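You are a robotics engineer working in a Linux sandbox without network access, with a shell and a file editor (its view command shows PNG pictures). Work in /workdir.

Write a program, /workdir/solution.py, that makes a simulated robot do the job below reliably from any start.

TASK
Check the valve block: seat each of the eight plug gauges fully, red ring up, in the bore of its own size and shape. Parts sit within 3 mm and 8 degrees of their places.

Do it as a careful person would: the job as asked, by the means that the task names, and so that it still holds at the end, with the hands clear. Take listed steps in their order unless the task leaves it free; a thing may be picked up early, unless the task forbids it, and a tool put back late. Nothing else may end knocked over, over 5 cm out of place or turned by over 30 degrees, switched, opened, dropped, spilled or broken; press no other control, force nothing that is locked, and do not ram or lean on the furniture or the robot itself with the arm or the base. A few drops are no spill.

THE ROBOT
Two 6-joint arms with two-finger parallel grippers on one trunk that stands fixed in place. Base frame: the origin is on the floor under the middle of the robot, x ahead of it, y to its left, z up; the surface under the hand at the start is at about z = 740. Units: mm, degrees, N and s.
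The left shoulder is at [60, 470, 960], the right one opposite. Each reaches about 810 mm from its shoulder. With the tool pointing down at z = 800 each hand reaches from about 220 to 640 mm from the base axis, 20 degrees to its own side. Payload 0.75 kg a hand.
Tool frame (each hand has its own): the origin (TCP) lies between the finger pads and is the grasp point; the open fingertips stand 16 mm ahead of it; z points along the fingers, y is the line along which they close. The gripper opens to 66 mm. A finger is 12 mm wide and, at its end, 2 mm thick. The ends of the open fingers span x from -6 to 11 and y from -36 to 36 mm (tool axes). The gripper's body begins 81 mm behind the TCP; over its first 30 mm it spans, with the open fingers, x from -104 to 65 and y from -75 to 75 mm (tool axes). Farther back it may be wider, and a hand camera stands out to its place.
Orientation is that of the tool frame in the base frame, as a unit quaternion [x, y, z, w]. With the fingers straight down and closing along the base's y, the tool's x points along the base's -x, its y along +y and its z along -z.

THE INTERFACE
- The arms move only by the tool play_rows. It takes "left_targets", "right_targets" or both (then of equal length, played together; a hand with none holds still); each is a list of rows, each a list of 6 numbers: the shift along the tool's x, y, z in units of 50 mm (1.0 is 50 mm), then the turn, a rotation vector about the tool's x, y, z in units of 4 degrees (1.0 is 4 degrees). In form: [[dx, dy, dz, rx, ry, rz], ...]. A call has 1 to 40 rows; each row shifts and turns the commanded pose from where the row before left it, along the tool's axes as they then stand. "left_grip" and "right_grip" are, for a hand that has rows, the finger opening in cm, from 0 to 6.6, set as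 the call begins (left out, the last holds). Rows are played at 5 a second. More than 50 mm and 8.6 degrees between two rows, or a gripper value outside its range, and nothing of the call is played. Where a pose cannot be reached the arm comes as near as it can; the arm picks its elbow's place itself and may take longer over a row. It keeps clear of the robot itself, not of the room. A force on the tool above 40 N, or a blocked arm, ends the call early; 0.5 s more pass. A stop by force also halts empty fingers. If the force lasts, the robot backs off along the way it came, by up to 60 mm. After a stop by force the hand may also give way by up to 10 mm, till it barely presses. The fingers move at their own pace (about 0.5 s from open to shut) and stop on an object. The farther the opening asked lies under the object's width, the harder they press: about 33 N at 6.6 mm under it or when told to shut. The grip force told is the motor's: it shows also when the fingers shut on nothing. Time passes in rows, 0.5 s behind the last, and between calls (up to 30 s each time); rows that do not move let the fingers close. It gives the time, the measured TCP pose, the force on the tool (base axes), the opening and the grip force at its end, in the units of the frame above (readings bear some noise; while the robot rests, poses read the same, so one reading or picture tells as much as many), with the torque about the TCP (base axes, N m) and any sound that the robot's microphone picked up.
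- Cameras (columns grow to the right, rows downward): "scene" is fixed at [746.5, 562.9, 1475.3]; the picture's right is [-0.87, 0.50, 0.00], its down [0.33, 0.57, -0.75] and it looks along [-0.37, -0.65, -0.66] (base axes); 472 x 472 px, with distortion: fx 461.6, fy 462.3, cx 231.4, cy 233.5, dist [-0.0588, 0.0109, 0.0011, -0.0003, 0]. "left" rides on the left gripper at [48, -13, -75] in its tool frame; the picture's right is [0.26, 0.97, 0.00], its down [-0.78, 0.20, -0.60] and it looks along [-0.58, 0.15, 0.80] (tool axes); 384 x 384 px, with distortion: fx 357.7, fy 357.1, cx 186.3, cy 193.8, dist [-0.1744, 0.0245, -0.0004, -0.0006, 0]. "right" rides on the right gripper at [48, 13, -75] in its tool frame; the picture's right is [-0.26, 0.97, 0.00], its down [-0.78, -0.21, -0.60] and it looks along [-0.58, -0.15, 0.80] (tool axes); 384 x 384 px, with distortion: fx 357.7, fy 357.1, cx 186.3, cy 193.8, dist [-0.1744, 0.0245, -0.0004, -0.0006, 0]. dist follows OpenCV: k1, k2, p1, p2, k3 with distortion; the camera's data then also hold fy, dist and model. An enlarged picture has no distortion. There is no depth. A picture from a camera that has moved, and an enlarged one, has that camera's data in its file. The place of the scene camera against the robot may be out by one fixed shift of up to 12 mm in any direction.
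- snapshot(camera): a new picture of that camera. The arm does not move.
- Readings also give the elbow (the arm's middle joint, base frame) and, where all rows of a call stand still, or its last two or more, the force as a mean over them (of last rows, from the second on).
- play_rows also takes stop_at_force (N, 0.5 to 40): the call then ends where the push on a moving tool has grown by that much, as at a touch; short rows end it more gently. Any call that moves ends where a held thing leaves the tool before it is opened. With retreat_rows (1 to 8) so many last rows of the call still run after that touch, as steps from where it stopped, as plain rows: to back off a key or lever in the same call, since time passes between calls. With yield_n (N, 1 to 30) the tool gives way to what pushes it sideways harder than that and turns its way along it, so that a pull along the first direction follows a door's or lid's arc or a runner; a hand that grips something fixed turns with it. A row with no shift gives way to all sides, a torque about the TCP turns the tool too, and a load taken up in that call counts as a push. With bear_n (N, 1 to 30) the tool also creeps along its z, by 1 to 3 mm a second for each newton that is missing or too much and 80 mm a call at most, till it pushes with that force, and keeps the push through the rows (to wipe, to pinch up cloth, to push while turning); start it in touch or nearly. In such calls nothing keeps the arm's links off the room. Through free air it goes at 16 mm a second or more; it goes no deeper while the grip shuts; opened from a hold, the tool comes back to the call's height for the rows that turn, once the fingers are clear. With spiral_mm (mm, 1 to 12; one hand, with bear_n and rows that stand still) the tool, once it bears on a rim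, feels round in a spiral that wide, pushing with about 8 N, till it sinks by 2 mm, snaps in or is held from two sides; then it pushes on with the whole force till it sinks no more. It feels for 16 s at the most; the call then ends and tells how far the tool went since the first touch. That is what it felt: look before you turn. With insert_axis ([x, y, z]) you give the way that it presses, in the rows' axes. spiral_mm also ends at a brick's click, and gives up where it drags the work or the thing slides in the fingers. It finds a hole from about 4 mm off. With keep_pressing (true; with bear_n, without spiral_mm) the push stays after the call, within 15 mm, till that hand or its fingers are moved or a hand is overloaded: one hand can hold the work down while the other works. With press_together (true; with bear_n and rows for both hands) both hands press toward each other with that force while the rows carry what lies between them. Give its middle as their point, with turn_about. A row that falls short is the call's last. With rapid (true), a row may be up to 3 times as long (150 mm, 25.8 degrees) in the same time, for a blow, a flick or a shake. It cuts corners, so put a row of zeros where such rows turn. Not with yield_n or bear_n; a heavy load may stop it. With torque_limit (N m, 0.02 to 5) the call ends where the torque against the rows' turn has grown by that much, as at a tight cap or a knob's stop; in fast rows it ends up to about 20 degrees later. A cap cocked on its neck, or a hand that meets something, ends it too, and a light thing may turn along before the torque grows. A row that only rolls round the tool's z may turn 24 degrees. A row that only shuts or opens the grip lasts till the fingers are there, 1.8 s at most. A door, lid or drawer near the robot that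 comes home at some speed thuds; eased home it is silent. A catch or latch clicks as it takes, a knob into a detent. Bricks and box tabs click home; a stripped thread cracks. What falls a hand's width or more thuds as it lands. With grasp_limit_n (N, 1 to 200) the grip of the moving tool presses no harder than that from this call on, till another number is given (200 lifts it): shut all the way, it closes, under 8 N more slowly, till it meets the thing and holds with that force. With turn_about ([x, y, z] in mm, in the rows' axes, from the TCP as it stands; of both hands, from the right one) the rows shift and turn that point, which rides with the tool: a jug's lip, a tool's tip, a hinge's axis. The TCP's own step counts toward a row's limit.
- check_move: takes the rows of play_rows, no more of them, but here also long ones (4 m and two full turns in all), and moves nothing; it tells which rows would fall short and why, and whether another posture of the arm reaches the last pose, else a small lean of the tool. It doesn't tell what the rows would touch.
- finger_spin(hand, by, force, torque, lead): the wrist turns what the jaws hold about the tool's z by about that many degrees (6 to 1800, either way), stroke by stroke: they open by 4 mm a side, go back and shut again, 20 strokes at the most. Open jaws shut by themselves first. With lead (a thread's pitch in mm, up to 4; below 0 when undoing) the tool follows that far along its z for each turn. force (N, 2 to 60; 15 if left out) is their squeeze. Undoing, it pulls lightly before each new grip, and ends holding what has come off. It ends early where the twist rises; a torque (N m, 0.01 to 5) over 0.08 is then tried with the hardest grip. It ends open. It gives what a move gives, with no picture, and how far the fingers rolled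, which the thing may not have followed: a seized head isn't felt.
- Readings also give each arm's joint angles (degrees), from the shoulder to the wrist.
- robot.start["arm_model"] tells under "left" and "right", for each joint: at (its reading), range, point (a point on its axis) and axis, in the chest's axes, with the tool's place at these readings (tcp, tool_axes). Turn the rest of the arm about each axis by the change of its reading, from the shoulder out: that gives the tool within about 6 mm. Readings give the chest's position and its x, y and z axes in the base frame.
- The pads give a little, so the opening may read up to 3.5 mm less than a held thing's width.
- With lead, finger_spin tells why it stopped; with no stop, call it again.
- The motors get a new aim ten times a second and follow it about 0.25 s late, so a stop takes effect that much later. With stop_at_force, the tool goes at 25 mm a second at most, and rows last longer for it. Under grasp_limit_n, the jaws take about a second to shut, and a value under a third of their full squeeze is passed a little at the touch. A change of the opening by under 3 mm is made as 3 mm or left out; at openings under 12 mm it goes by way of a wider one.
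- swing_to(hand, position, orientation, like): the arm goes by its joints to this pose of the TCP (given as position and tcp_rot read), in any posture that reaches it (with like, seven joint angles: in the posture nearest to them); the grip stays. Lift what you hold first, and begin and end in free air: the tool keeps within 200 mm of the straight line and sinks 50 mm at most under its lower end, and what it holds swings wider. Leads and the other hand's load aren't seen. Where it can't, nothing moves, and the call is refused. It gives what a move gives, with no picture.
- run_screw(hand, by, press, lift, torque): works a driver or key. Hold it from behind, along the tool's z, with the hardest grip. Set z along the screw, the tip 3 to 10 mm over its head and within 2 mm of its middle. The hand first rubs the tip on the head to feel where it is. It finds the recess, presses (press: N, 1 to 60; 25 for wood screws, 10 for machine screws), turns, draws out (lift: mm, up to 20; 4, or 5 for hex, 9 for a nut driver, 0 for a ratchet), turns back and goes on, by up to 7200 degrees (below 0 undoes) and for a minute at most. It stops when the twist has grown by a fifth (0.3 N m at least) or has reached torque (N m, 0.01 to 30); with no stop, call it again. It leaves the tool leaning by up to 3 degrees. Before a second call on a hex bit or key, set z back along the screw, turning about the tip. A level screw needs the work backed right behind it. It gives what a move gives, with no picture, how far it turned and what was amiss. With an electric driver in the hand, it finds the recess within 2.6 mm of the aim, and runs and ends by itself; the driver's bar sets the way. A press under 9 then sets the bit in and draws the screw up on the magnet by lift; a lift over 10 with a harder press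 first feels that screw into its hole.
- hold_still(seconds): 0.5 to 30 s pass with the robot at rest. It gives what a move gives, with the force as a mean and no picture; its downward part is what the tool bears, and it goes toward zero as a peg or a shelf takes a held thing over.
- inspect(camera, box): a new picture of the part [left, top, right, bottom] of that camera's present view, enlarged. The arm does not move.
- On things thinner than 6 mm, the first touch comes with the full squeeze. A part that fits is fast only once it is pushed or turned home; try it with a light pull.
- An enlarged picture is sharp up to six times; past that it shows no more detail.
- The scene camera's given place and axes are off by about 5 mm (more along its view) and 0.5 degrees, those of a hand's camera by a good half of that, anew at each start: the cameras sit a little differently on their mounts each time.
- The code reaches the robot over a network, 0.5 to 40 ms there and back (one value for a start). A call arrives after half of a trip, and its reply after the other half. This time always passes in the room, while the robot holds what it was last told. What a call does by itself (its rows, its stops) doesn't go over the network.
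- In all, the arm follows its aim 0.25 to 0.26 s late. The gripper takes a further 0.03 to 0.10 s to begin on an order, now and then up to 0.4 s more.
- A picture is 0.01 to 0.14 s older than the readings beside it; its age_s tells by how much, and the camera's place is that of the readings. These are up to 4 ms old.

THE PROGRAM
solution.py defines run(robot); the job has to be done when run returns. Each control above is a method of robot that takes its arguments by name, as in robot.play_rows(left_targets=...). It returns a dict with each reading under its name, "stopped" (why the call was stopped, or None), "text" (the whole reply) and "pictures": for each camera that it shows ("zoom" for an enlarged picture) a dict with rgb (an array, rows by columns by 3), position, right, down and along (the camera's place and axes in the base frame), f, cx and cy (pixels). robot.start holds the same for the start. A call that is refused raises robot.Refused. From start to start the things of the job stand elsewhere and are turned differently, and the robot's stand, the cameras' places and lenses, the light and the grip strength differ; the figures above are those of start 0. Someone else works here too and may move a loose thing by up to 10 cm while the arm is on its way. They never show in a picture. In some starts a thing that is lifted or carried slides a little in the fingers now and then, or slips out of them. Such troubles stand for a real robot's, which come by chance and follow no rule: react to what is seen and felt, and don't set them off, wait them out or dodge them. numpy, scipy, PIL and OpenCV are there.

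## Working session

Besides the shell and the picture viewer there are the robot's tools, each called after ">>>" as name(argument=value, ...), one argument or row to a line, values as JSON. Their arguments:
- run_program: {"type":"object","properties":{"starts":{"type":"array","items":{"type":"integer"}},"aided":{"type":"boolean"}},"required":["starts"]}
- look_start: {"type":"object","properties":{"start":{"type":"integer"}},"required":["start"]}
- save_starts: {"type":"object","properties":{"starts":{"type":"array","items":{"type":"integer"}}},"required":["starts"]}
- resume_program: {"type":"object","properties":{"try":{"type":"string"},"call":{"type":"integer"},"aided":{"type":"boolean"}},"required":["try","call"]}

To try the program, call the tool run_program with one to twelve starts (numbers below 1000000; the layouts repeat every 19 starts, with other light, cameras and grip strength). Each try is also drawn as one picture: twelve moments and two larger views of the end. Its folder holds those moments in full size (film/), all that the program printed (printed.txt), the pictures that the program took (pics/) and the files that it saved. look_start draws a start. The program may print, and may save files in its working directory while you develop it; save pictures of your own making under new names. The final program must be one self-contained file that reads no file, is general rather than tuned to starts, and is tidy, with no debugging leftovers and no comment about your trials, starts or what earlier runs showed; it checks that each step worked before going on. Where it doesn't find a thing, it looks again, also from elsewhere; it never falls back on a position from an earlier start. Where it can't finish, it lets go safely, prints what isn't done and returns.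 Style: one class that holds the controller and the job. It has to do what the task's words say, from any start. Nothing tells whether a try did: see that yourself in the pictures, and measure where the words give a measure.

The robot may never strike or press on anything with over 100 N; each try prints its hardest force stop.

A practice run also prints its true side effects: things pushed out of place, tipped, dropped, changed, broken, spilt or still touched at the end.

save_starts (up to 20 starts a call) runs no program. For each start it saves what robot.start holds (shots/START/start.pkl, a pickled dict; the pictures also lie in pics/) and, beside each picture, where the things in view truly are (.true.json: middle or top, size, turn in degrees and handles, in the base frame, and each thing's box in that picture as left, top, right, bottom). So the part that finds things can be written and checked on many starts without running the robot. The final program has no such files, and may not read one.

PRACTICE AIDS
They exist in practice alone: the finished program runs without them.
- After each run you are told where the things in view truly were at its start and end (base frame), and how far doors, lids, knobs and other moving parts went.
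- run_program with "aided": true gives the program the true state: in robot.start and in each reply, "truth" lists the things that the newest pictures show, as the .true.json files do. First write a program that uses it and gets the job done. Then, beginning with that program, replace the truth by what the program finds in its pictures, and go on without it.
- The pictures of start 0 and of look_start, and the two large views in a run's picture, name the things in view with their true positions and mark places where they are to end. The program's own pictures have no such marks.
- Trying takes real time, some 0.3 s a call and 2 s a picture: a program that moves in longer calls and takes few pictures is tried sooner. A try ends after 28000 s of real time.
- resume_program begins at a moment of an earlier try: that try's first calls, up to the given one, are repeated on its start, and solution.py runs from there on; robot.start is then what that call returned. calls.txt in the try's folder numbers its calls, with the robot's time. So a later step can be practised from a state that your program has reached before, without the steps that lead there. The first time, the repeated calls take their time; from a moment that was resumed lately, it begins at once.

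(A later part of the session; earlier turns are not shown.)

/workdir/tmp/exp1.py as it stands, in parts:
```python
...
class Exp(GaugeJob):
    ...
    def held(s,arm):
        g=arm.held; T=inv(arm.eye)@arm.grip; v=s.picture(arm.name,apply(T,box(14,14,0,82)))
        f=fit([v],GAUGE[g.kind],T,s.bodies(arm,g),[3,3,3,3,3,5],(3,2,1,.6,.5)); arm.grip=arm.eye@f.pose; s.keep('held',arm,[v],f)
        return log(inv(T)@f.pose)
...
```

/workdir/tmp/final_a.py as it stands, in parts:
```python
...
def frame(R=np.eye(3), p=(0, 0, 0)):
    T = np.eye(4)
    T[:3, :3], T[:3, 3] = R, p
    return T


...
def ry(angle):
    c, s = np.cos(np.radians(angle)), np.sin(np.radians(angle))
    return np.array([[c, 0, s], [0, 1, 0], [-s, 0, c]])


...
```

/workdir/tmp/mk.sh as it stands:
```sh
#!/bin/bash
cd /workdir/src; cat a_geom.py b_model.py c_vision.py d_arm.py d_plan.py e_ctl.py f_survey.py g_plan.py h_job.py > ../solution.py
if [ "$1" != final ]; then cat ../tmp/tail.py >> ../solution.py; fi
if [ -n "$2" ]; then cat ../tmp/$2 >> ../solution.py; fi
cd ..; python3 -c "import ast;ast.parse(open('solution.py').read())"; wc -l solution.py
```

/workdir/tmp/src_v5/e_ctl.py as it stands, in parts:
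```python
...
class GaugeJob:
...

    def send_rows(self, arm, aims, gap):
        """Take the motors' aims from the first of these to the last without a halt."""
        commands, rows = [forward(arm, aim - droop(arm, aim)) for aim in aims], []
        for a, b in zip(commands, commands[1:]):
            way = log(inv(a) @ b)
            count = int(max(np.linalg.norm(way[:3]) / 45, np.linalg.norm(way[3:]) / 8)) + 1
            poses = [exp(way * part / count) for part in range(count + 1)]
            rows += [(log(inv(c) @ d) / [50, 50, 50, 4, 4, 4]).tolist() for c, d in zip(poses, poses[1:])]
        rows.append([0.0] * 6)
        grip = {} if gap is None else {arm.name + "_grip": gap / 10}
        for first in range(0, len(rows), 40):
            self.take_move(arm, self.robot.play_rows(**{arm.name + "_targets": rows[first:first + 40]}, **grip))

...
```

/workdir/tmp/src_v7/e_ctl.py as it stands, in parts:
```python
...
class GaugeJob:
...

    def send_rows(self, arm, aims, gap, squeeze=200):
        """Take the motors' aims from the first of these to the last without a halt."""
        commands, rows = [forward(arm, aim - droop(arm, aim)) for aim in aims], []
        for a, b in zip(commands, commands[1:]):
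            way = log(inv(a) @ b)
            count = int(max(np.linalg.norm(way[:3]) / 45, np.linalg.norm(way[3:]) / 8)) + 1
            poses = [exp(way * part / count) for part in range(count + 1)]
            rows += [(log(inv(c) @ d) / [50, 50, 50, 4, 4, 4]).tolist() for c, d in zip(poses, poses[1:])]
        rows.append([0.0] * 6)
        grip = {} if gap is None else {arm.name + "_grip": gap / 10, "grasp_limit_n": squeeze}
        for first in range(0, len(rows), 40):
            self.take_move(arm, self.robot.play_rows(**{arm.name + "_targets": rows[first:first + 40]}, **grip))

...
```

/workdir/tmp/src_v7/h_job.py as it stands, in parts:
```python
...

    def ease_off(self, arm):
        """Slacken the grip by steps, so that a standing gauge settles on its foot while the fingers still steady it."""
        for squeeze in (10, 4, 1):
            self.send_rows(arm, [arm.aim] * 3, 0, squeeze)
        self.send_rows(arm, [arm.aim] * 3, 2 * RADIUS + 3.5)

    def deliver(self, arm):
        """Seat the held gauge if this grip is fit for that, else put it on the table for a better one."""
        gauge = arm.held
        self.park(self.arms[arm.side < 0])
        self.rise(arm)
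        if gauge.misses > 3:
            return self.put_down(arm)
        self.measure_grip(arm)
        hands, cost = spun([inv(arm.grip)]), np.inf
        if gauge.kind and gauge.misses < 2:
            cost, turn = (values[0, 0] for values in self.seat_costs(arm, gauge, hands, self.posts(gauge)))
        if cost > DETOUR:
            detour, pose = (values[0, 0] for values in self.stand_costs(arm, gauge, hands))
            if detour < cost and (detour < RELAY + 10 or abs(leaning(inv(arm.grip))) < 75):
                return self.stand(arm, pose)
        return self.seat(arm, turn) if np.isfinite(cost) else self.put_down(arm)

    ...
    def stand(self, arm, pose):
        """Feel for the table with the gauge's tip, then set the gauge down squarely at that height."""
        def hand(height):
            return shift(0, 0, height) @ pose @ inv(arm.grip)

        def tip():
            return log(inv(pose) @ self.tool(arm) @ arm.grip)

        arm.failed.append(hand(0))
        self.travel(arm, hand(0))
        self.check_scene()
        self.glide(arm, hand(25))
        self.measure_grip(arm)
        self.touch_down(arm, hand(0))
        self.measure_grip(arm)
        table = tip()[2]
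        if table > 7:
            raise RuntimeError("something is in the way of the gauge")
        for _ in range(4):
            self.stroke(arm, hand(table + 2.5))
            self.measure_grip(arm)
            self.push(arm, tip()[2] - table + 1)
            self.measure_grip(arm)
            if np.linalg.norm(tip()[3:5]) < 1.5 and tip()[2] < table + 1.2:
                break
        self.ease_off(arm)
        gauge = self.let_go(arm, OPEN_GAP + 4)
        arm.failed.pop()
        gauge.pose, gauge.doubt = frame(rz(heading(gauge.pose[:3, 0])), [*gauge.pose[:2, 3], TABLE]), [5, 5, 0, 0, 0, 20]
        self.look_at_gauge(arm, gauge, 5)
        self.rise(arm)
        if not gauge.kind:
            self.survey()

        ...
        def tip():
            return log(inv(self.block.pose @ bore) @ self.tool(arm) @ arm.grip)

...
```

```bash
cd /workdir; cp -r src tmp/src_v7b; cd tmp; cat ed.py; python3 - <<'E'
from ed import *
import re
p='/workdir/src/h_job.py'
s=open(p).read()
a=s.index('    def ease_off(self, arm):'); b=s.index('    def deliver(self, arm):')
s=s[:a]+s[b:]
s=s.replace("        self.ease_off(arm)\n","")
s=s.replace('''        """Feel for the table with the gauge's tip, then set the gauge down squarely at that height."""
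        def hand(height):
''','''        """Feel for the table with the gauge's tip, then set the gauge down squarely at that height.

        The half round's weight is close to its flat edge: it is set down on that edge, so that it settles away from it.
        """
        lean, slack = (-0.8, 0.5) if arm.held.kind == "half round" else (0, 1.5)
        pose = pose @ frame(ry(lean))

        def hand(height):
''')
s=s.replace("if np.linalg.norm(tip()[3:5]) < 1.5 and tip()[2] < table + 1.2:","if np.linalg.norm(tip()[3:5] / [1.5, slack]) < 1 and tip()[2] < table + 1.2:")
open(p,'w').write(s)
p='/workdir/src/e_ctl.py'
s=open(p).read()
s=s.replace("def send_rows(self, arm, aims, gap, squeeze=200):","def send_rows(self, arm, aims, gap):")
s=s.replace('''{arm.name + "_grip": gap / 10, "grasp_limit_n": squeeze}''','''{arm.name + "_grip": gap / 10}''')
open(p,'w').write(s)
E
diff -r src_v7b ../src; cat tail.py; cat sm.sh
```

```text
def sub(f,a,b,n=1):
    p='/workdir/src/'+f; s=open(p).read(); assert s.count(a)>=1,(f,a)
    if n==1: assert s.count(a)==1,(f,a,s.count(a))
    open(p,'w').write(s.replace(a,b))
def between(f,a,b,new):
    p='/workdir/src/'+f; s=open(p).read(); i=s.index(a); j=s.index(b,i) if b else len(s)
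    open(p,'w').write(s[:i]+new+s[j:])
diff -r src_v7b/e_ctl.py ../src/e_ctl.py
72c72
<     def send_rows(self, arm, aims, gap, squeeze=200):
---
>     def send_rows(self, arm, aims, gap):
81c81
<         grip = {} if gap is None else {arm.name + "_grip": gap / 10, "grasp_limit_n": squeeze}
---
>         grip = {} if gap is None else {arm.name + "_grip": gap / 10}
diff -r src_v7b/h_job.py ../src/h_job.py
76,81d75
<     def ease_off(self, arm):
<         """Slacken the grip by steps, so that a standing gauge settles on its foot while the fingers still steady it."""
<         for squeeze in (10, 4, 1):
<             self.send_rows(arm, [arm.aim] * 3, 0, squeeze)
<         self.send_rows(arm, [arm.aim] * 3, 2 * RADIUS + 3.5)
< 
124c118,124
<         """Feel for the table with the gauge's tip, then set the gauge down squarely at that height."""
---
>         """Feel for the table with the gauge's tip, then set the gauge down squarely at that height.
> 
>         The half round's weight is close to its flat edge: it is set down on that edge, so that it settles away from it.
>         """
>         lean, slack = (-0.8, 0.5) if arm.held.kind == "half round" else (0, 1.5)
>         pose = pose @ frame(ry(lean))
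> 
146c146
<             if np.linalg.norm(tip()[3:5]) < 1.5 and tip()[2] < table + 1.2:
---
>             if np.linalg.norm(tip()[3:5] / [1.5, slack]) < 1 and tip()[2] < table + 1.2:
148d147
<         self.ease_off(arm)


# ===== DEV =====
import pickle, sys, time, traceback
np.set_printoptions(precision=1,suppress=True,linewidth=220)
LOG=[]; STR=[]; J=[None]; OFF={'square':45,'triangle':-30,'hexagon':30,'half round':90}; NP=[0,0]; OUT=[]
def between(a, b): return np.degrees(np.arccos(np.clip(unit(a) @ unit(b), -1, 1)))
def say(*a): OUT.append(' '.join(str(x) for x in a))
_fit=fit
def fit(views,shape,pose,others,spread,reaches):
    r=_fit(views,shape,pose,others,spread,reaches); who=sys._getframe(1).f_code.co_name
    name='block' if shape is BLOCK else next((str(k) for k in GAUGE if GAUGE[k] is shape),'fingers')
    if reaches[-1]<1.3 and name!='fingers':
        e=visible_edges(*solid_edges(shape,r.pose),r.pose,others+[(b,r.pose) for b in shape],1.25)
        res=np.full(len(e.points),np.nan)
        if len(e.points):
            for v in sorted(views,key=lambda v:v.f):
                o,w=find_edges(v,e,.5); res[w]=o[w]
        for v in views:
            if not hasattr(v,'jpg'): v.jpg=dict(jpg=cv2.imencode('.jpg',v.rgb.astype(np.uint8),[1,93])[1].tobytes(),f=v.f,cx=v.centre[0],cy=v.centre[1])
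        LOG.append((who,name,[v.jpg for v in views],pose,r.pose,e.points.astype(np.float32),res.astype(np.float32),r.share,r.coloured,[(a.name,a.gap,a.eye,a.grip if a.held else None,a.q,a.errors) for a in J[0].arms]))
    if reaches[-1]<1.3: say('    #%d'%(len(LOG)-1),who,name,'n%d s%.2f c%.2f'%(r.count,r.share,r.coloured),log(inv(pose)@r.pose))
    return r
class Spy:
    def __init__(s,robot): s.r=robot; s.start=robot.start; s.Refused=robot.Refused; s.truth={}; s.see(robot.start)
    def see(s,reply):
        for t in reply.get('truth',[]) or []:
            if 'plug' in t['name'] or 'valve' in t['name']: s.truth[t['name'].replace(' plug gauge','')]=t
        return reply
    def inspect(s,**k): NP[0]+=1; return s.see(s.r.inspect(**k))
    def __getattr__(s,n):
        def f(**k): NP[1]+=1; return getattr(s.r,n)(**k)
        return f
def wrapm(name,before=None,after=None):
    m=getattr(GaugeJob,name)
    def w(s,*a,**k):
        if before: before(s,*a,**k)
        try: r=m(s,*a,**k)
        except RuntimeError as e:
            if not hasattr(e,'told'): e.told=1; say('!!',name,e)
            raise
        if after: after(s,r,*a,**k)
        return r
    setattr(GaugeJob,name,w)
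def gl(s):
    T=s.robot.truth; d=np.array(T['valve block']['centre'][:2])-s.block.pose[:2,3] if T and s.block else 0
    for g in s.gauges:
        if g.seated or g.pose is None: continue
        c=apply(g.pose,[0,0,41]); x=''
        if T:
            k,t=min(((k,t) for k,t in T.items() if k in BORES),key=lambda kt:np.linalg.norm(np.array(kt[1]['centre'])-c-[*d,0]))
            x='truth %s %s yaw %.0f tilt %s'%('ok' if k==g.kind else 'WRONG '+k,c+[*d,0]-t['centre'],wrap(heading(g.pose[:3,0])-t['yaw']-OFF.get(k,0),BORES[k][0] or 1e-9),t['tilt'])
        v=np.sort(g.votes); say('  G',g.kind,c,'tilt %.0f'%between(g.pose[:3,2],UP),'margin %.2f'%(v[-1]-v[-2]),x)
TARGET=[None]
def pl(s,r,arm,path,gap=None,free=True,trust=None):
    if trust is None and not free: trust=0
    x=''
    if arm.held and TARGET[0]:
        t=log(inv(TARGET[0]())@s.tool(arm)@arm.grip)
        if t[2]<30 and np.hypot(*t[:2])<20: x='tip %s'%t
    e=log(inv(true_pose(arm,path[-1],arm.errors))@s.tool(arm)); big=np.linalg.norm(e[:3])>5 or np.linalg.norm(e[3:])>2
    if x or big or gap==0: say('    play',NP[0]+NP[1],len(path),{None:'free',0:'push',.85:'stroke'}[trust],x,'OFF %s q %s'%(e,arm.q) if big else '','gap %s'%arm.gap if gap==0 else '')
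    if x or trust==.85: STR.append((NP[0]+NP[1],arm.name,trust,np.array(path),arm.q,arm.aim,arm.errors,t if x else None,s.reading[arm.name+'_force']))
def tt(s): return 't=%.0f c=%d'%(s.reading['t'],NP[0]+NP[1])
wrapm('play',after=pl)
wrapm('push',after=lambda s,r,arm,d:pl(s,r,arm,[arm.q],trust=0))
wrapm('stroke',after=lambda s,r,arm,pose:pl(s,r,arm,[joints_for(arm,pose,arm.q[3])],trust=.85))
wrapm('survey',lambda s:say('SURVEY',tt(s)),lambda s,r:(say('  block',s.block.pose[:3,3],'%.1f'%heading(s.block.pose[:3,0]),'spots',len(s.spots),'clutter',s.clutter),gl(s)))
wrapm('pick',lambda s,arm,g,hand,gap:(TARGET.__setitem__(0,None),say('PICK',g.kind,arm.name,'lean',"%.0f"%leaning(hand),'az %.0f'%wrap(heading((g.pose@hand)[:3,1])-90-heading(g.pose[:3,3]-arm.shoulder)),g.pose[:3,3],tt(s))))
wrapm('seat',lambda s,arm,turn:(TARGET.__setitem__(0,lambda k=arm.held.kind:s.block.pose@bore_pose(k)@turn),say('SEAT',arm.held.kind,tt(s))),lambda s,r,arm,turn:say('  ->','HELD STILL' if arm.held else 'released'))
wrapm('stand',lambda s,arm,pose:(TARGET.__setitem__(0,lambda:pose),say('STAND',arm.held.kind,pose[:3,3],tt(s))))
wrapm('put_down',lambda s,arm:say('LAY',arm.held.kind,tt(s)))
wrapm('drag',lambda s,arm,g,hand,gap:say('DRAG',gap,apply(g.pose,41*UP),arm.name,'%.0f'%leaning(hand),tt(s)))
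for n in('look_at_block','look_at_gauge','check_scene','deliver','measure_grip'): wrapm(n)
def run(robot):
    j=J[0]=GaugeJob(Spy(robot)); t0=time.process_time()
    try: j.run()
    except Exception: say(traceback.format_exc()); print(traceback.format_exc()[-700:])
    finally:
        say('END',tt(j),'pictures',NP[0],'cpu %.0f'%(time.process_time()-t0)); print(OUT[-1]); open('trace.txt','w').write('\n'.join(OUT)+'\n'); pickle.dump(LOG,open('log.pkl','wb')); pickle.dump(STR,open('str.pkl','wb'))
_play=GaugeJob.play; _swing=GaugeJob.swing
def play(s,arm,path,gap=None,free=True):
    q0,a0=arm.q,arm.aim; SW.clear()
    try: _play(s,arm,path,gap,free)
    except RuntimeError as e:
        if 'should' in str(e): say('   ASTRAY from',q0,'aim',None if a0 is None else a0-q0,'goal',path[-1],'rows',[x-path[-1] for x in SW],'end',arm.q-path[-1],'trim',arm.trim,'roll',s.reading[arm.name+'_joint angles'][2],s.reading[arm.name+'_force'])
        raise
SW=[]
def swing(s,arm,*aims): SW.append(arm.q); _swing(s,arm,*aims)
GaugeJob.play=play; GaugeJob.swing=swing
python3 /workdir/tmp/sum.py $1 | sed 's/\[!! \(pick\|play\) the gauge has left the fingers\]//g; s/!! play the \(left\|right\) arm doesn.t get where it should/ASTRAY/g; s/\[  G None[^]]*\]//g'; grep -H "   ASTRAY" /workdir/runs/$1*/trace.txt | cut -c15-330 | head -${2:-6}
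```

```bash
cd /workdir; tmp/mk.sh dev; grep -l "STAND half round" runs/05[0-4]*/trace.txt | head -20
```

```text
1687 solution.py
runs/052_start11/trace.txt
runs/052_start57/trace.txt
runs/052_start59/trace.txt
runs/052_start72/trace.txt
runs/052_start73/trace.txt
runs/052_start74/trace.txt
runs/054_start76/trace.txt
runs/054_start82/trace.txt
```

>>> run_program(
  starts=[92,11,57,59,72,74,76,82],
  aided=true,
)

```text
start 92: the program ran to its end; ended at 464 s after 499 calls; force stops 0; side effects: none; picture: runs/065_start92/film.png
truly, at the start (base frame, mm): square plug gauge middle [286.0, 273.0, 781.0], turned -125.0 degrees; small round plug gauge middle [533.0, 346.0, 781.0], turned -65.0 degrees; triangle plug gauge middle [598.0, 91.0, 781.0], turned -58.0 degrees; large round plug gauge middle [530.0, 148.0, 781.0], turned 25.0 degrees; medium round plug gauge middle [367.0, -124.0, 781.0], turned 117.0 degrees; flat plug gauge middle [330.0, 53.0, 781.0], turned -134.0 degrees; hexagon plug gauge middle [644.0, 179.0, 781.0], turned -79.0 degrees; half round plug gauge middle [626.0, 31.0, 781.0], turned 62.0 degrees; gauge holder middle [458.0, 243.0, 748.0], turned -90.0 degrees; valve block middle [448.0, 88.0, 753.0], turned -90.0 degrees; brown mailer right inner wall middle [390.0, 470.0, 741.0], turned to 0.0 degrees (shut 90.0, open 0.0); gauge block case middle [553.0, 428.0, 752.0], turned -4.0 degrees; brown mailer right wall top middle [390.0, 497.0, 741.0], turned to 0.0 degrees (shut 90.0, open 0.0); brown mailer right outer wall middle [390.0, 525.0, 741.0], turned to -0.0 degrees (shut 90.0, open 0.0); brown mailer right front ear middle [314.0, 531.0, 741.0], turned to -0.0 degrees (shut 90.0, open 0.0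); brown mailer right back ear middle [465.0, 531.0, 741.0], turned to 0.0 degrees (shut 90.0, open 0.0)
truly, at the end (base frame, mm): square plug gauge middle [471.0, 19.0, 789.0], turned 120.0 degrees; small round plug gauge middle [425.0, 65.0, 789.0], turned -113.0 degrees; triangle plug gauge middle [471.0, 157.0, 789.0], turned -50.0 degrees; large round plug gauge middle [425.0, 157.0, 789.0], turned 16.0 degrees; medium round plug gauge middle [471.0, 65.0, 789.0], turned 139.0 degrees; flat plug gauge middle [425.0, 111.0, 789.0], turned 145.0 degrees; hexagon plug gauge middle [425.0, 19.0, 789.0], turned -70.0 degrees; half round plug gauge middle [471.0, 111.0, 789.0], turned 55.0 degrees; brown mailer right front ear middle [314.0, 531.0, 741.0], turned to -0.0 degrees (shut 90.0, open 0.0); brown mailer front wall middle [313.0, 638.0, 741.0], turned to 0.0 degrees (shut 90.0, open 0.0); brown mailer right outer wall middle [390.0, 525.0, 741.0], turned to -0.0 degrees (shut 90.0, open 0.0); brown mailer right wall top middle [390.0, 497.0, 741.0], turned to 0.0 degrees (shut 90.0, open 0.0); brown mailer middle [390.0, 638.0, 741.0], turned -90.0 degrees; brown mailer right inner wall middle [390.0, 470.0, 741.0], turned to 0.0 degrees (shut 90.0, open 0.0); brown mailer right back ear middle [465.0, 531.0, 741.0], turned to 0.0 degrees (shut 90.0, open 0.0); brown mailer back wall middle [467.0, 638.0, 741.0], turned to -0.0 degrees (shut 90.0, open 0.0)
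truly, parts that move: brown mailer right inner wall turns from 90 (shut) to 0 (open) degrees: 0 at the start, 0 to 0 on the way, 0 at the end; brown mailer right wall top turns from 90 (shut) to 0 (open) degrees: 0 at the start, 0 to 0 on the way, 0 at the end; brown mailer right outer wall turns from 90 (shut) to 0 (open) degrees: -0 at the start, -0 to -0 on the way, -0 at the end; brown mailer right front ear turns from 90 (shut) to 0 (open) degrees: -0 at the start, -0 to -0 on the way, -0 at the end; brown mailer right back ear turns from 90 (shut) to 0 (open) degrees: 0 at the start, 0 to 0 on the way, 0 at the end; brown mailer front wall turns from 90 (shut) to 0 (open) degrees: 0 at the start, 0 to 0 on the way, 0 at the end; brown mailer back wall turns from 90 (shut) to 0 (open) degrees: -0 at the start, -0 to -0 on the way, -0 at the end; brown mailer right lid wing turns from 90 (shut) to 0 (open) degrees: 0 at the start, 0 to 0 on the way, 0 at the end
All eight gauges are seated.
END t=464 c=499 pictures 209 cpu 48

start 11: the program ran to its end; ended at 438 s after 538 calls; force stops 0; side effects: none; picture: runs/065_start11/film.png
truly, at the start (base frame, mm): square plug gauge middle [353.0, -228.0, 781.0], turned -133.0 degrees; small round plug gauge middle [293.0, -108.0, 781.0], turned 131.0 degrees; triangle plug gauge middle [315.0, 62.0, 781.0], turned -66.0 degrees; large round plug gauge middle [433.0, 114.0, 781.0], turned 108.0 degrees; medium round plug gauge middle [295.0, -311.0, 781.0], turned 18.0 degrees; flat plug gauge middle [570.0, -189.0, 781.0], turned 34.0 degrees; hexagon plug gauge middle [678.0, -284.0, 781.0], turned 152.0 degrees; half round plug gauge middle [356.0, -173.0, 781.0], turned -177.0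 degrees; gauge holder middle [458.0, -7.0, 748.0], turned -90.0 degrees; gauge holder middle [458.0, -317.0, 748.0], turned -90.0 degrees; valve block middle [448.0, -162.0, 753.0], turned -90.0 degrees; brown mailer right inner wall middle [390.0, 220.0, 741.0], turned to 0.0 degrees (shut 90.0, open 0.0); brown mailer right wall top middle [390.0, 247.0, 741.0], turned to 0.0 degrees (shut 90.0, open 0.0); brown mailer right front ear middle [314.0, 280.0, 741.0], turned to -0.0 degrees (shut 90.0, open 0.0); brown mailer right outer wall middle [390.0, 275.0, 741.0], turned to -0.0 degrees (shut 90.0, open 0.0); gauge block case middle [553.0, 178.0, 752.0], turned -4.0 degrees
truly, at the end (base frame, mm): square plug gauge middle [471.0, -231.0, 789.0], turned 30.0 degrees; small round plug gauge middle [425.0, -185.0, 789.0], turned 122.0 degrees; triangle plug gauge middle [471.0, -93.0, 789.0], turned -50.0 degrees; large round plug gauge middle [425.0, -93.0, 789.0], turned 99.0 degrees; medium round plug gauge middle [471.0, -185.0, 789.0], turned 29.0 degrees; flat plug gauge middle [425.0, -139.0, 789.0], turned 145.0 degrees; hexagon plug gauge middle [425.0, -231.0, 789.0], turned 170.0 degrees; half round plug gauge middle [471.0, -139.0, 789.0], turned 55.0 degrees; brown mailer left front ear middle [314.0, 496.0, 741.0], turned to -0.0 degrees (shut 90.0, open 0.0); brown mailer left inner wall middle [390.0, 556.0, 741.0], turned to 0.0 degrees (shut 90.0, open 0.0); brown mailer left wall top middle [390.0, 529.0, 741.0], turned to 0.0 degrees (shut 90.0, open 0.0); brown mailer left outer wall middle [390.0, 501.0, 741.0], turned to -0.0 degrees (shut 90.0, open 0.0); brown mailer front wall middle [313.0, 388.0, 741.0], turned to 0.0 degrees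 (shut 90.0, open 0.0); brown mailer left back ear middle [466.0, 496.0, 741.0], turned to 0.0 degrees (shut 90.0, open 0.0); brown mailer middle [390.0, 388.0, 741.0], turned -90.0 degrees; label feeder middle [564.0, 628.0, 777.0], turned -90.0 degrees
truly, parts that move: brown mailer right inner wall turns from 90 (shut) to 0 (open) degrees: 0 at the start, 0 to 0 on the way, 0 at the end; brown mailer right wall top turns from 90 (shut) to 0 (open) degrees: 0 at the start, 0 to 0 on the way, 0 at the end; brown mailer right front ear turns from 90 (shut) to 0 (open) degrees: -0 at the start, -0 to -0 on the way, -0 at the end; brown mailer right outer wall turns from 90 (shut) to 0 (open) degrees: -0 at the start, -0 to -0 on the way, -0 at the end; brown mailer left front ear turns from 90 (shut) to 0 (open) degrees: -0 at the start, -0 to -0 on the way, -0 at the end; brown mailer left inner wall turns from 90 (shut) to 0 (open) degrees: 0 at the start, 0 to 0 on the way, 0 at the end; brown mailer left wall top turns from 90 (shut) to 0 (open) degrees: 0 at the start, 0 to 0 on the way, 0 at the end; brown mailer left outer wall turns from 90 (shut) to 0 (open) degrees: -0 at the start, -0 to -0 on the way, -0 at the end
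All eight gauges are seated.
END t=437 c=538 pictures 230 cpu 32

start 57: the program ran to its end; ended at 582 s after 655 calls; force stops 0; side effects: none; picture: runs/065_start57/film.png
truly, at the start (base frame, mm): square plug gauge middle [481.0, 199.0, 781.0], turned 107.0 degrees; small round plug gauge middle [662.0, -86.0, 781.0], turned -6.0 degrees; triangle plug gauge middle [362.0, -108.0, 781.0], turned -114.0 degrees; large round plug gauge middle [350.0, 11.0, 781.0], turned 89.0 degrees; medium round plug gauge middle [346.0, -159.0, 781.0], turned 128.0 degrees; flat plug gauge middle [398.0, -161.0, 781.0], turned 172.0 degrees; hexagon plug gauge middle [396.0, -34.0, 781.0], turned -2.0 degrees; half round plug gauge middle [713.0, -187.0, 781.0], turned -45.0 degrees; gauge holder middle [508.0, -217.0, 748.0], turned -90.0 degrees; valve block middle [498.0, -62.0, 753.0], turned -90.0 degrees; gauge holder middle [508.0, 93.0, 748.0], turned -90.0 degrees; brown mailer right inner wall middle [440.0, 320.0, 741.0], turned to 0.0 degrees (shut 90.0, open 0.0); brown mailer right wall top middle [440.0, 347.0, 741.0], turned to 0.0 degrees (shut 90.0, open 0.0); brown mailer right front ear middle [364.0, 380.0, 741.0], turned to -0.0 degrees (shut 90.0, open 0.0); brown mailer right outer wall middle [440.0, 375.0, 741.0], turned to -0.0 degrees (shut 90.0, open 0.0); gauge block case middle [603.0, 278.0, 752.0], turned -4.0 degrees
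truly, at the end (base frame, mm): square plug gauge middle [521.0, -131.0, 789.0], turned 30.0 degrees; small round plug gauge middle [475.0, -85.0, 789.0], turned -13.0 degrees; triangle plug gauge middle [521.0, 7.0, 789.0], turned -170.0 degrees; large round plug gauge middle [475.0, 7.0, 789.0], turned 100.0 degrees; medium round plug gauge middle [521.0, -85.0, 789.0], turned 121.0 degrees; flat plug gauge middle [475.0, -39.0, 789.0], turned -35.0 degrees; hexagon plug gauge middle [475.0, -131.0, 789.0], turned -10.0 degrees; half round plug gauge middle [521.0, -39.0, 789.0], turned 55.0 degrees; brown mailer front wall middle [363.0, 488.0, 741.0], turned to 0.0 degrees (shut 90.0, open 0.0); brown mailer middle [440.0, 488.0, 741.0], turned -90.0 degrees; brown mailer right front ear middle [364.0, 380.0, 741.0], turned to -0.0 degrees (shut 90.0, open 0.0); brown mailer back wall middle [517.0, 488.0, 741.0], turned to -0.0 degrees (shut 90.0, open 0.0); brown mailer right outer wall middle [440.0, 375.0, 741.0], turned to -0.0 degrees (shut 90.0, open 0.0); brown mailer right wall top middle [440.0, 347.0, 741.0], turned to 0.0 degrees (shut 90.0, open 0.0); brown mailer right back ear middle [516.0, 380.0, 741.0], turned to 0.0 degrees (shut 90.0, open 0.0); brown mailer right inner wall middle [440.0, 320.0, 741.0], turned to 0.0 degrees (shut 90.0, open 0.0)
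truly, parts that move: brown mailer right inner wall turns from 90 (shut) to 0 (open) degrees: 0 at the start, 0 to 0 on the way, 0 at the end; brown mailer right wall top turns from 90 (shut) to 0 (open) degrees: 0 at the start, 0 to 0 on the way, 0 at the end; brown mailer right front ear turns from 90 (shut) to 0 (open) degrees: -0 at the start, -0 to -0 on the way, -0 at the end; brown mailer right outer wall turns from 90 (shut) to 0 (open) degrees: -0 at the start, -0 to -0 on the way, -0 at the end; brown mailer front wall turns from 90 (shut) to 0 (open) degrees: 0 at the start, 0 to 0 on the way, 0 at the end; brown mailer back wall turns from 90 (shut) to 0 (open) degrees: -0 at the start, -0 to -0 on the way, -0 at the end; brown mailer right back ear turns from 90 (shut) to 0 (open) degrees: 0 at the start, 0 to 0 on the way, 0 at the end
All eight gauges are seated.
END t=582 c=655 pictures 247 cpu 55

start 59: the program ran to its end; ended at 456 s after 463 calls; force stops 0; side effects: none; picture: runs/065_start59/film.png
truly, at the start (base frame, mm): square plug gauge middle [359.0, 18.0, 781.0], turned 136.0 degrees; small round plug gauge middle [433.0, 222.0, 781.0], turned -54.0 degrees; triangle plug gauge middle [314.0, 104.0, 781.0], turned 8.0 degrees; large round plug gauge middle [347.0, -78.0, 781.0], turned 60.0 degrees; medium round plug gauge middle [599.0, -217.0, 781.0], turned -86.0 degrees; flat plug gauge middle [292.0, 11.0, 781.0], turned 73.0 degrees; hexagon plug gauge middle [598.0, -57.0, 781.0], turned 22.0 degrees; half round plug gauge middle [558.0, 13.0, 781.0], turned -43.0 degrees; gauge holder middle [458.0, 143.0, 748.0], turned -90.0 degrees; valve block middle [448.0, -12.0, 753.0], turned -90.0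 degrees; gauge holder middle [458.0, -167.0, 748.0], turned -90.0 degrees; brown mailer right inner wall middle [390.0, 370.0, 741.0], turned to 0.0 degrees (shut 90.0, open 0.0); brown mailer right wall top middle [390.0, 397.0, 741.0], turned to 0.0 degrees (shut 90.0, open 0.0); gauge block case middle [553.0, 328.0, 752.0], turned -4.0 degrees; brown mailer right outer wall middle [390.0, 425.0, 741.0], turned to -0.0 degrees (shut 90.0, open 0.0); brown mailer right front ear middle [314.0, 430.0, 741.0], turned to -0.0 degrees (shut 90.0, open 0.0)
truly, at the end (base frame, mm): square plug gauge middle [471.0, -81.0, 789.0], turned 120.0 degrees; small round plug gauge middle [425.0, -35.0, 789.0], turned 70.0 degrees; triangle plug gauge middle [471.0, 57.0, 789.0], turned 70.0 degrees; large round plug gauge middle [425.0, 57.0, 789.0], turned 74.0 degrees; medium round plug gauge middle [471.0, -35.0, 789.0], turned -63.0 degrees; flat plug gauge middle [425.0, 11.0, 789.0], turned 145.0 degrees; hexagon plug gauge middle [425.0, -81.0, 789.0], turned 50.0 degrees; half round plug gauge middle [471.0, 11.0, 789.0], turned 55.0 degrees; brown mailer front wall middle [313.0, 538.0, 741.0], turned to 0.0 degrees (shut 90.0, open 0.0); brown mailer left front ear middle [314.0, 646.0, 741.0], turned to -0.0 degrees (shut 90.0, open 0.0); brown mailer middle [390.0, 538.0, 741.0], turned -90.0 degrees; brown mailer left outer wall middle [390.0, 651.0, 741.0], turned to -0.0 degrees (shut 90.0, open 0.0); brown mailer left wall top middle [390.0, 679.0, 741.0], turned to 0.0 degrees (shut 90.0, open 0.0); brown mailer right front ear middle [314.0, 430.0, 741.0], turned to -0.0 degrees (shut 90.0, open 0.0); brown mailer back wall middle [467.0, 538.0, 741.0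], turned to -0.0 degrees (shut 90.0, open 0.0); brown mailer left inner wall middle [390.0, 706.0, 741.0], turned to 0.0 degrees (shut 90.0, open 0.0)
truly, parts that move: brown mailer right inner wall turns from 90 (shut) to 0 (open) degrees: 0 at the start, 0 to 0 on the way, 0 at the end; brown mailer right wall top turns from 90 (shut) to 0 (open) degrees: 0 at the start, 0 to 0 on the way, 0 at the end; brown mailer right outer wall turns from 90 (shut) to 0 (open) degrees: -0 at the start, -0 to -0 on the way, -0 at the end; brown mailer right front ear turns from 90 (shut) to 0 (open) degrees: -0 at the start, -0 to -0 on the way, -0 at the end; brown mailer front wall turns from 90 (shut) to 0 (open) degrees: 0 at the start, 0 to 0 on the way, 0 at the end; brown mailer left outer wall turns from 90 (shut) to 0 (open) degrees: -0 at the start, -0 to -0 on the way, -0 at the end; brown mailer back wall turns from 90 (shut) to 0 (open) degrees: -0 at the start, -0 to -0 on the way, -0 at the end; brown mailer left inner wall turns from 90 (shut) to 0 (open) degrees: 0 at the start, 0 to 0 on the way, 0 at the end
All eight gauges are seated.
END t=456 c=463 pictures 195 cpu 31

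start 72: the program ran to its end; ended at 457 s after 522 calls; force stops 0; side effects: none; picture: runs/065_start72/film.png
truly, at the start (base frame, mm): square plug gauge middle [545.0, 161.0, 781.0], turned -93.0 degrees; small round plug gauge middle [625.0, 190.0, 781.0], turned 82.0 degrees; triangle plug gauge middle [325.0, 2.0, 781.0], turned -72.0 degrees; large round plug gauge middle [350.0, 141.0, 781.0], turned -178.0 degrees; medium round plug gauge middle [347.0, 58.0, 781.0], turned -31.0 degrees; flat plug gauge middle [291.0, -67.0, 781.0], turned -121.0 degrees; hexagon plug gauge middle [640.0, 120.0, 781.0], turned 100.0 degrees; half round plug gauge middle [500.0, -122.0, 781.0], turned -66.0 degrees; gauge holder middle [458.0, 243.0, 748.0], turned -90.0 degrees; brown mailer right inner wall middle [390.0, 470.0, 741.0], turned to 0.0 degrees (shut 90.0, open 0.0); gauge block case middle [553.0, 428.0, 752.0], turned -4.0 degrees; brown mailer right wall top middle [390.0, 497.0, 741.0], turned to 0.0 degrees (shut 90.0, open 0.0); brown mailer right outer wall middle [390.0, 525.0, 741.0], turned to -0.0 degrees (shut 90.0, open 0.0); brown mailer right back ear middle [466.0, 530.0, 741.0], turned to 0.0 degrees (shut 90.0, open 0.0); valve block middle [448.0, 88.0, 753.0], turned -90.0 degrees; gauge holder middle [458.0, -67.0, 748.0], turned -90.0 degrees
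truly, at the end (base frame, mm): square plug gauge middle [471.0, 19.0, 789.0], turned -150.0 degrees; small round plug gauge middle [425.0, 65.0, 789.0], turned 45.0 degrees; triangle plug gauge middle [471.0, 157.0, 789.0], turned -50.0 degrees; large round plug gauge middle [425.0, 157.0, 789.0], turned -168.0 degrees; medium round plug gauge middle [471.0, 65.0, 789.0], turned -22.0 degrees; flat plug gauge middle [425.0, 111.0, 789.0], turned -34.0 degrees; hexagon plug gauge middle [425.0, 19.0, 789.0], turned 110.0 degrees; half round plug gauge middle [471.0, 111.0, 789.0], turned 55.0 degrees; brown mailer middle [390.0, 638.0, 741.0], turned -90.0 degrees; brown mailer back wall middle [467.0, 638.0, 741.0], turned to -0.0 degrees (shut 90.0, open 0.0); brown mailer right outer wall middle [390.0, 525.0, 741.0], turned to -0.0 degrees (shut 90.0, open 0.0); brown mailer lid middle [542.0, 638.0, 741.0], turned to -0.0 degrees (shut 90.0, open 0.0); brown mailer right back ear middle [466.0, 530.0, 741.0], turned to 0.0 degrees (shut 90.0, open 0.0); brown mailer right wall top middle [390.0, 497.0, 741.0], turned to 0.0 degrees (shut 90.0, open 0.0); brown mailer right inner wall middle [390.0, 470.0, 741.0], turned to 0.0 degrees (shut 90.0, open 0.0); brown mailer right lid wing middle [544.0, 543.0, 741.0], turned to 0.0 degrees (shut 90.0, open 0.0)
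truly, parts that move: brown mailer right inner wall turns from 90 (shut) to 0 (open) degrees: 0 at the start, 0 to 0 on the way, 0 at the end; brown mailer right wall top turns from 90 (shut) to 0 (open) degrees: 0 at the start, 0 to 0 on the way, 0 at the end; brown mailer right outer wall turns from 90 (shut) to 0 (open) degrees: -0 at the start, -0 to -0 on the way, -0 at the end; brown mailer right back ear turns from 90 (shut) to 0 (open) degrees: 0 at the start, 0 to 0 on the way, 0 at the end; brown mailer back wall turns from 90 (shut) to 0 (open) degrees: -0 at the start, -0 to -0 on the way, -0 at the end; brown mailer lid turns from 90 (shut) to 0 (open) degrees: -0 at the start, -0 to -0 on the way, -0 at the end; brown mailer right lid wing turns from 90 (shut) to 0 (open) degrees: 0 at the start, 0 to 0 on the way, 0 at the end
All eight gauges are seated.
END t=457 c=522 pictures 220 cpu 38

start 74: the program ran to its end; ended at 442 s after 521 calls; force stops 0; side effects: none; picture: runs/065_start74/film.png
truly, at the start (base frame, mm): square plug gauge middle [389.0, -207.0, 781.0], turned -71.0 degrees; small round plug gauge middle [694.0, -130.0, 781.0], turned -159.0 degrees; triangle plug gauge middle [666.0, -181.0, 781.0], turned 152.0 degrees; large round plug gauge middle [368.0, -81.0, 781.0], turned 76.0 degrees; medium round plug gauge middle [368.0, -133.0, 781.0], turned -89.0 degrees; flat plug gauge middle [610.0, -184.0, 781.0], turned 146.0 degrees; hexagon plug gauge middle [415.0, -44.0, 781.0], turned -14.0 degrees; half round plug gauge middle [611.0, -123.0, 781.0], turned -178.0 degrees; gauge holder middle [508.0, 43.0, 748.0], turned -90.0 degrees; valve block middle [498.0, -112.0, 753.0], turned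 -90.0 degrees; brown mailer right inner wall middle [440.0, 270.0, 741.0], turned to 0.0 degrees (shut 90.0, open 0.0); brown mailer right wall top middle [440.0, 297.0, 741.0], turned to 0.0 degrees (shut 90.0, open 0.0); brown mailer right front ear middle [364.0, 330.0, 741.0], turned to -0.0 degrees (shut 90.0, open 0.0); gauge holder middle [508.0, -267.0, 748.0], turned -90.0 degrees; brown mailer right outer wall middle [440.0, 325.0, 741.0], turned to -0.0 degrees (shut 90.0, open 0.0); gauge block case middle [603.0, 228.0, 752.0], turned -4.0 degrees
truly, at the end (base frame, mm): square plug gauge middle [521.0, -181.0, 789.0], turned -60.0 degrees; small round plug gauge middle [475.0, -135.0, 789.0], turned -139.0 degrees; triangle plug gauge middle [521.0, -43.0, 789.0], turned -171.0 degrees; large round plug gauge middle [475.0, -43.0, 789.0], turned 76.0 degrees; medium round plug gauge middle [521.0, -135.0, 789.0], turned -104.0 degrees; flat plug gauge middle [475.0, -89.0, 789.0], turned 145.0 degrees; hexagon plug gauge middle [475.0, -181.0, 789.0], turned -10.0 degrees; half round plug gauge middle [521.0, -89.0, 789.0], turned 55.0 degrees; brown mailer left front ear middle [364.0, 546.0, 741.0], turned to -0.0 degrees (shut 90.0, open 0.0); brown mailer left wall top middle [440.0, 579.0, 741.0], turned to 0.0 degrees (shut 90.0, open 0.0); brown mailer left inner wall middle [440.0, 606.0, 741.0], turned to 0.0 degrees (shut 90.0, open 0.0); brown mailer left outer wall middle [440.0, 551.0, 741.0], turned to -0.0 degrees (shut 90.0, open 0.0); brown mailer front wall middle [363.0, 438.0, 741.0], turned to 0.0 degrees (shut 90.0, open 0.0); brown mailer middle [440.0, 438.0, 741.0], turned -90.0 degrees; brown mailer left back ear middle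 [516.0, 546.0, 741.0], turned to 0.0 degrees (shut 90.0, open 0.0); brown mailer right front ear middle [364.0, 330.0, 741.0], turned to -0.0 degrees (shut 90.0, open 0.0)
truly, parts that move: brown mailer right inner wall turns from 90 (shut) to 0 (open) degrees: 0 at the start, 0 to 0 on the way, 0 at the end; brown mailer right wall top turns from 90 (shut) to 0 (open) degrees: 0 at the start, 0 to 0 on the way, 0 at the end; brown mailer right front ear turns from 90 (shut) to 0 (open) degrees: -0 at the start, -0 to -0 on the way, -0 at the end; brown mailer right outer wall turns from 90 (shut) to 0 (open) degrees: -0 at the start, -0 to -0 on the way, -0 at the end; brown mailer left front ear turns from 90 (shut) to 0 (open) degrees: -0 at the start, -0 to -0 on the way, -0 at the end; brown mailer left wall top turns from 90 (shut) to 0 (open) degrees: 0 at the start, 0 to 0 on the way, 0 at the end; brown mailer left outer wall turns from 90 (shut) to 0 (open) degrees: -0 at the start, -0 to -0 on the way, -0 at the end; brown mailer front wall turns from 90 (shut) to 0 (open) degrees: 0 at the start, 0 to 0 on the way, 0 at the end
Looking again: the block isn't where it was
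All eight gauges are seated.
END t=442 c=521 pictures 241 cpu 40

start 76: the program ran to its end; ended at 541 s after 578 calls; force stops 0; side effects: none; picture: runs/065_start76/film.png
truly, at the start (base frame, mm): square plug gauge middle [481.0, 199.0, 781.0], turned 107.0 degrees; small round plug gauge middle [662.0, -86.0, 781.0], turned -6.0 degrees; triangle plug gauge middle [362.0, -108.0, 781.0], turned -114.0 degrees; large round plug gauge middle [350.0, 11.0, 781.0], turned 89.0 degrees; medium round plug gauge middle [346.0, -159.0, 781.0], turned 128.0 degrees; flat plug gauge middle [398.0, -161.0, 781.0], turned 172.0 degrees; hexagon plug gauge middle [396.0, -34.0, 781.0], turned -2.0 degrees; half round plug gauge middle [713.0, -187.0, 781.0], turned -45.0 degrees; gauge holder middle [508.0, 93.0, 748.0], turned -90.0 degrees; brown mailer right inner wall middle [440.0, 320.0, 741.0], turned to 0.0 degrees (shut 90.0, open 0.0); brown mailer right wall top middle [440.0, 347.0, 741.0], turned to 0.0 degrees (shut 90.0, open 0.0); brown mailer right front ear middle [364.0, 380.0, 741.0], turned to -0.0 degrees (shut 90.0, open 0.0); gauge holder middle [508.0, -217.0, 748.0], turned -90.0 degrees; valve block middle [498.0, -62.0, 753.0], turned -90.0 degrees; brown mailer right outer wall middle [440.0, 375.0, 741.0], turned to -0.0 degrees (shut 90.0, open 0.0); gauge block case middle [603.0, 278.0, 752.0], turned -4.0 degrees
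truly, at the end (base frame, mm): square plug gauge middle [521.0, -131.0, 789.0], turned -150.0 degrees; small round plug gauge middle [475.0, -85.0, 789.0], turned 0.0 degrees; triangle plug gauge middle [521.0, 7.0, 789.0], turned -170.0 degrees; large round plug gauge middle [475.0, 7.0, 789.0], turned 106.0 degrees; medium round plug gauge middle [521.0, -85.0, 789.0], turned 127.0 degrees; flat plug gauge middle [475.0, -39.0, 789.0], turned -35.0 degrees; hexagon plug gauge middle [475.0, -131.0, 789.0], turned -10.0 degrees; half round plug gauge middle [521.0, -39.0, 789.0], turned 55.0 degrees; brown mailer left front ear middle [364.0, 596.0, 741.0], turned to -0.0 degrees (shut 90.0, open 0.0); brown mailer front wall middle [363.0, 488.0, 741.0], turned to 0.0 degrees (shut 90.0, open 0.0); brown mailer left outer wall middle [440.0, 601.0, 741.0], turned to -0.0 degrees (shut 90.0, open 0.0); brown mailer left wall top middle [440.0, 629.0, 741.0], turned to 0.0 degrees (shut 90.0, open 0.0); brown mailer middle [440.0, 488.0, 741.0], turned -90.0 degrees; brown mailer left inner wall middle [440.0, 656.0, 741.0], turned to 0.0 degrees (shut 90.0, open 0.0); brown mailer right front ear middle [364.0, 380.0, 741.0], turned to -0.0 degrees (shut 90.0, open 0.0); brown mailer left back ear middle [516.0, 596.0, 741.0], turned to 0.0 degrees (shut 90.0, open 0.0)
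truly, parts that move: brown mailer right inner wall turns from 90 (shut) to 0 (open) degrees: 0 at the start, 0 to 0 on the way, 0 at the end; brown mailer right wall top turns from 90 (shut) to 0 (open) degrees: 0 at the start, 0 to 0 on the way, 0 at the end; brown mailer right front ear turns from 90 (shut) to 0 (open) degrees: -0 at the start, -0 to -0 on the way, -0 at the end; brown mailer right outer wall turns from 90 (shut) to 0 (open) degrees: -0 at the start, -0 to -0 on the way, -0 at the end; brown mailer left front ear turns from 90 (shut) to 0 (open) degrees: -0 at the start, -0 to -0 on the way, -0 at the end; brown mailer front wall turns from 90 (shut) to 0 (open) degrees: 0 at the start, 0 to 0 on the way, 0 at the end; brown mailer left outer wall turns from 90 (shut) to 0 (open) degrees: -0 at the start, -0 to -0 on the way, -0 at the end; brown mailer left wall top turns from 90 (shut) to 0 (open) degrees: 0 at the start, 0 to 0 on the way, 0 at the end
All eight gauges are seated.
END t=541 c=578 pictures 228 cpu 50

start 82: the program ran to its end; ended at 641 s after 769 calls; force stops 0; side effects: none; picture: runs/065_start82/film.png
truly, at the start (base frame, mm): square plug gauge middle [345.0, 117.0, 781.0], turned 77.0 degrees; small round plug gauge middle [584.0, 15.0, 781.0], turned -7.0 degrees; triangle plug gauge middle [388.0, 166.0, 781.0], turned 116.0 degrees; large round plug gauge middle [365.0, 60.0, 781.0], turned -157.0 degrees; medium round plug gauge middle [393.0, 4.0, 781.0], turned 92.0 degrees; flat plug gauge middle [701.0, -222.0, 781.0], turned 105.0 degrees; hexagon plug gauge middle [541.0, -280.0, 781.0], turned 58.0 degrees; half round plug gauge middle [643.0, -84.0, 781.0], turned 115.0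 degrees; gauge holder middle [508.0, -217.0, 748.0], turned -90.0 degrees; valve block middle [498.0, -62.0, 753.0], turned -90.0 degrees; gauge holder middle [508.0, 93.0, 748.0], turned -90.0 degrees; brown mailer right inner wall middle [440.0, 320.0, 741.0], turned to 0.0 degrees (shut 90.0, open 0.0); brown mailer right wall top middle [440.0, 347.0, 741.0], turned to 0.0 degrees (shut 90.0, open 0.0); brown mailer right front ear middle [364.0, 380.0, 741.0], turned to -0.0 degrees (shut 90.0, open 0.0); brown mailer right outer wall middle [440.0, 375.0, 741.0], turned to -0.0 degrees (shut 90.0, open 0.0); gauge block case middle [603.0, 278.0, 752.0], turned -4.0 degrees
truly, at the end (base frame, mm): square plug gauge middle [521.0, -131.0, 789.0], turned 30.0 degrees; small round plug gauge middle [475.0, -85.0, 789.0], turned -15.0 degrees; triangle plug gauge middle [521.0, 7.0, 789.0], turned -170.0 degrees; large round plug gauge middle [475.0, 7.0, 789.0], turned 107.0 degrees; medium round plug gauge middle [521.0, -85.0, 789.0], turned 62.0 degrees; flat plug gauge middle [475.0, -39.0, 789.0], turned 144.0 degrees; hexagon plug gauge middle [475.0, -131.0, 789.0], turned 109.0 degrees; half round plug gauge middle [521.0, -39.0, 789.0], turned 55.0 degrees; brown mailer front wall middle [363.0, 488.0, 741.0], turned to 0.0 degrees (shut 90.0, open 0.0); brown mailer middle [440.0, 488.0, 741.0], turned -90.0 degrees; brown mailer right front ear middle [364.0, 380.0, 741.0], turned to -0.0 degrees (shut 90.0, open 0.0); brown mailer back wall middle [517.0, 488.0, 741.0], turned to -0.0 degrees (shut 90.0, open 0.0); brown mailer right outer wall middle [440.0, 375.0, 741.0], turned to -0.0 degrees (shut 90.0, open 0.0); brown mailer right wall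 top middle [440.0, 347.0, 741.0], turned to 0.0 degrees (shut 90.0, open 0.0); brown mailer right inner wall middle [440.0, 320.0, 741.0], turned to 0.0 degrees (shut 90.0, open 0.0); brown mailer right back ear middle [516.0, 380.0, 741.0], turned to 0.0 degrees (shut 90.0, open 0.0)
truly, parts that move: brown mailer right inner wall turns from 90 (shut) to 0 (open) degrees: 0 at the start, 0 to 0 on the way, 0 at the end; brown mailer right wall top turns from 90 (shut) to 0 (open) degrees: 0 at the start, 0 to 0 on the way, 0 at the end; brown mailer right front ear turns from 90 (shut) to 0 (open) degrees: -0 at the start, -0 to -0 on the way, -0 at the end; brown mailer right outer wall turns from 90 (shut) to 0 (open) degrees: -0 at the start, -0 to -0 on the way, -0 at the end; brown mailer front wall turns from 90 (shut) to 0 (open) degrees: 0 at the start, 0 to 0 on the way, 0 at the end; brown mailer back wall turns from 90 (shut) to 0 (open) degrees: -0 at the start, -0 to -0 on the way, -0 at the end; brown mailer right back ear turns from 90 (shut) to 0 (open) degrees: 0 at the start, 0 to 0 on the way, 0 at the end; brown mailer lid turns from 90 (shut) to 0 (open) degrees: -0 at the start, -0 to -0 on the way, -0 at the end
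Looking again: the right arm was stopped: stopped in row 6 (right hand): the held thing left the tool; the commanded pose is now the measured one
Looking again: the gauge has left the fingers
Looking again: the left arm was stopped: stopped in row 5 (left hand): the held thing left the tool; the commanded pose is now the measured one
Looking again: the gauge has left the fingers
All eight gauges are seated.
END t=641 c=769 pictures 334 cpu 50
```

```bash
cd /workdir; for d in runs/065_*; do echo == $d; awk '/^STAND half/{p=1} /^(PICK|SEAT|SURVEY)/{p=0} p' $d/trace.txt | grep -v "^    #" | cut -c1-150; done | head -120
```

```text
== runs/065_start11
== runs/065_start57
STAND half round [416.8 -92.3 740. ] t=50 c=50
    play 53 4 free tip [-0.1 -1.  26.3  0.1 -0.5  0. ]  
    play 58 1 stroke tip [ 0.1  2.4  3.9  0.4 -0.6  0.1]  
    play 59 3 push tip [-0.5 -1.3  0.4 -0.2 -0.7 -0.1]  
    play 64 1 stroke tip [-0.1  0.9  1.4  0.2 -0.8  0. ]  
    play 67 1 push tip [-0.1  0.4  0.6  0.  -0.8 -0. ]  
== runs/065_start59
STAND half round [521.3  76.6 740. ] t=54 c=47
    play 50 4 free tip [-1.4  0.1 26.1 -0.  -0.7  0.2]  
    play 55 1 stroke tip [ 0.3  2.4  4.3  0.4 -0.8 -0. ]  
    play 56 3 push tip [-2.1 -0.7  0.1 -0.2 -0.3 -0.1]  
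    play 61 1 stroke tip [ 1.1  1.   0.4  0.3 -0.9 -0.2]  
    play 64 1 push tip [ 0.5  0.3  0.4  0.2 -0.7  0. ]  
== runs/065_start72
STAND half round [338.   50.3 740. ] t=386 c=444
    play 447 5 free tip [ 2.5 -3.6 25.4 -0.1 -0.9 -0.2]  
    play 452 1 stroke tip [-1.8 -0.6  4.1 -0.2 -0.3 -0.1]  
    play 453 3 push tip [ 2.1  0.9  0.1  0.2 -1.4  0.2]  
    play 458 1 stroke tip [-0.8  1.3  1.7  0.1 -0.8 -0. ]  
    play 461 1 push tip [-0.9  1.1  0.   0.1 -0.7 -0. ]  
== runs/065_start74
STAND half round [ 359.3 -151.2  740. ] t=147 c=183
    play 186 5 free tip [-1.6  0.2 24.5  0.3 -1.3  0.1]  
    play 191 1 stroke tip [ 0.6 -0.5  6.9 -0.2 -1.   0.1]  
    play 192 4 push tip [ 1.1  1.3  0.3  0.2 -1.1  0.1]  
    play 197 1 stroke tip [ 0.8 -0.1  2.9  0.1 -0.9  0.1]  
    play 200 1 push tip [ 0.7  0.   0.   0.3 -0.9 -0.7]  
== runs/065_start76
STAND half round [413.  -86.8 740. ] t=57 c=60
    play 63 4 free tip [ 0.7 -0.8 25.3 -0.2 -0.7  0.1]  
    play 68 1 stroke tip [-0.6  0.9  4.8  0.2 -0.5  0.2]  
    play 69 3 push tip [-0.5 -0.6 -0.2 -0.  -0.7  0.2]  
    play 74 1 stroke tip [-0.7  0.8  1.6  0.1 -0.7 -0.1]  
    play 77 1 push tip [-1.   0.3 -0.4 -0.  -0.6 -0. ]  
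== runs/065_start82
STAND half round [ 587.9 -144.5  740. ] t=50 c=53
    play 56 4 free tip [-0.2 -2.4 26.8 -0.6 -0.9  0.1]  
    play 61 1 stroke tip [ 0.7  1.4  4.2  0.2 -1.2 -0.2]  
    play 62 3 push tip [-0.7 -1.5  0.5 -0.2 -0.7  0.1]  
    play 67 1 stroke tip [ 0.5  0.8  1.3  0.  -1.3  0. ]  
    play 70 1 push tip [ 0.3  0.3  0.4 -0.  -1.1  1. ]  
== runs/065_start92
STAND half round [297.3 180.2 740. ] t=399 c=426
    play 429 4 free tip [-0.4  0.  25.7 -0.1 -0.8  0.2]  
    play 434 1 stroke tip [ 0.7 -1.7  6.3 -0.1 -1.2 -0. ]  
    play 435 4 push tip [ 1.6 -0.   0.5  0.  -1.3  0.1]  
    play 440 1 stroke tip [ 0.  -1.   1.5 -0.2 -0.9  0. ]  
    play 443 1 push tip [-0.5 -0.9  0.7 -0.2 -0.8  0.1]  
```

```bash
cd /workdir; tmp/mk.sh final; cp solution.py tmp/final_b.py; cp -r src tmp/src_v8; python3 -m pyflakes solution.py 2>&1 | head; grep -n "squeeze\|ease_off\|truth\|pickle\|open(" solution.py; awk 'length>130' solution.py | wc -l
```

```text
1597 solution.py
python3.13: No module named pyflakes
0
```

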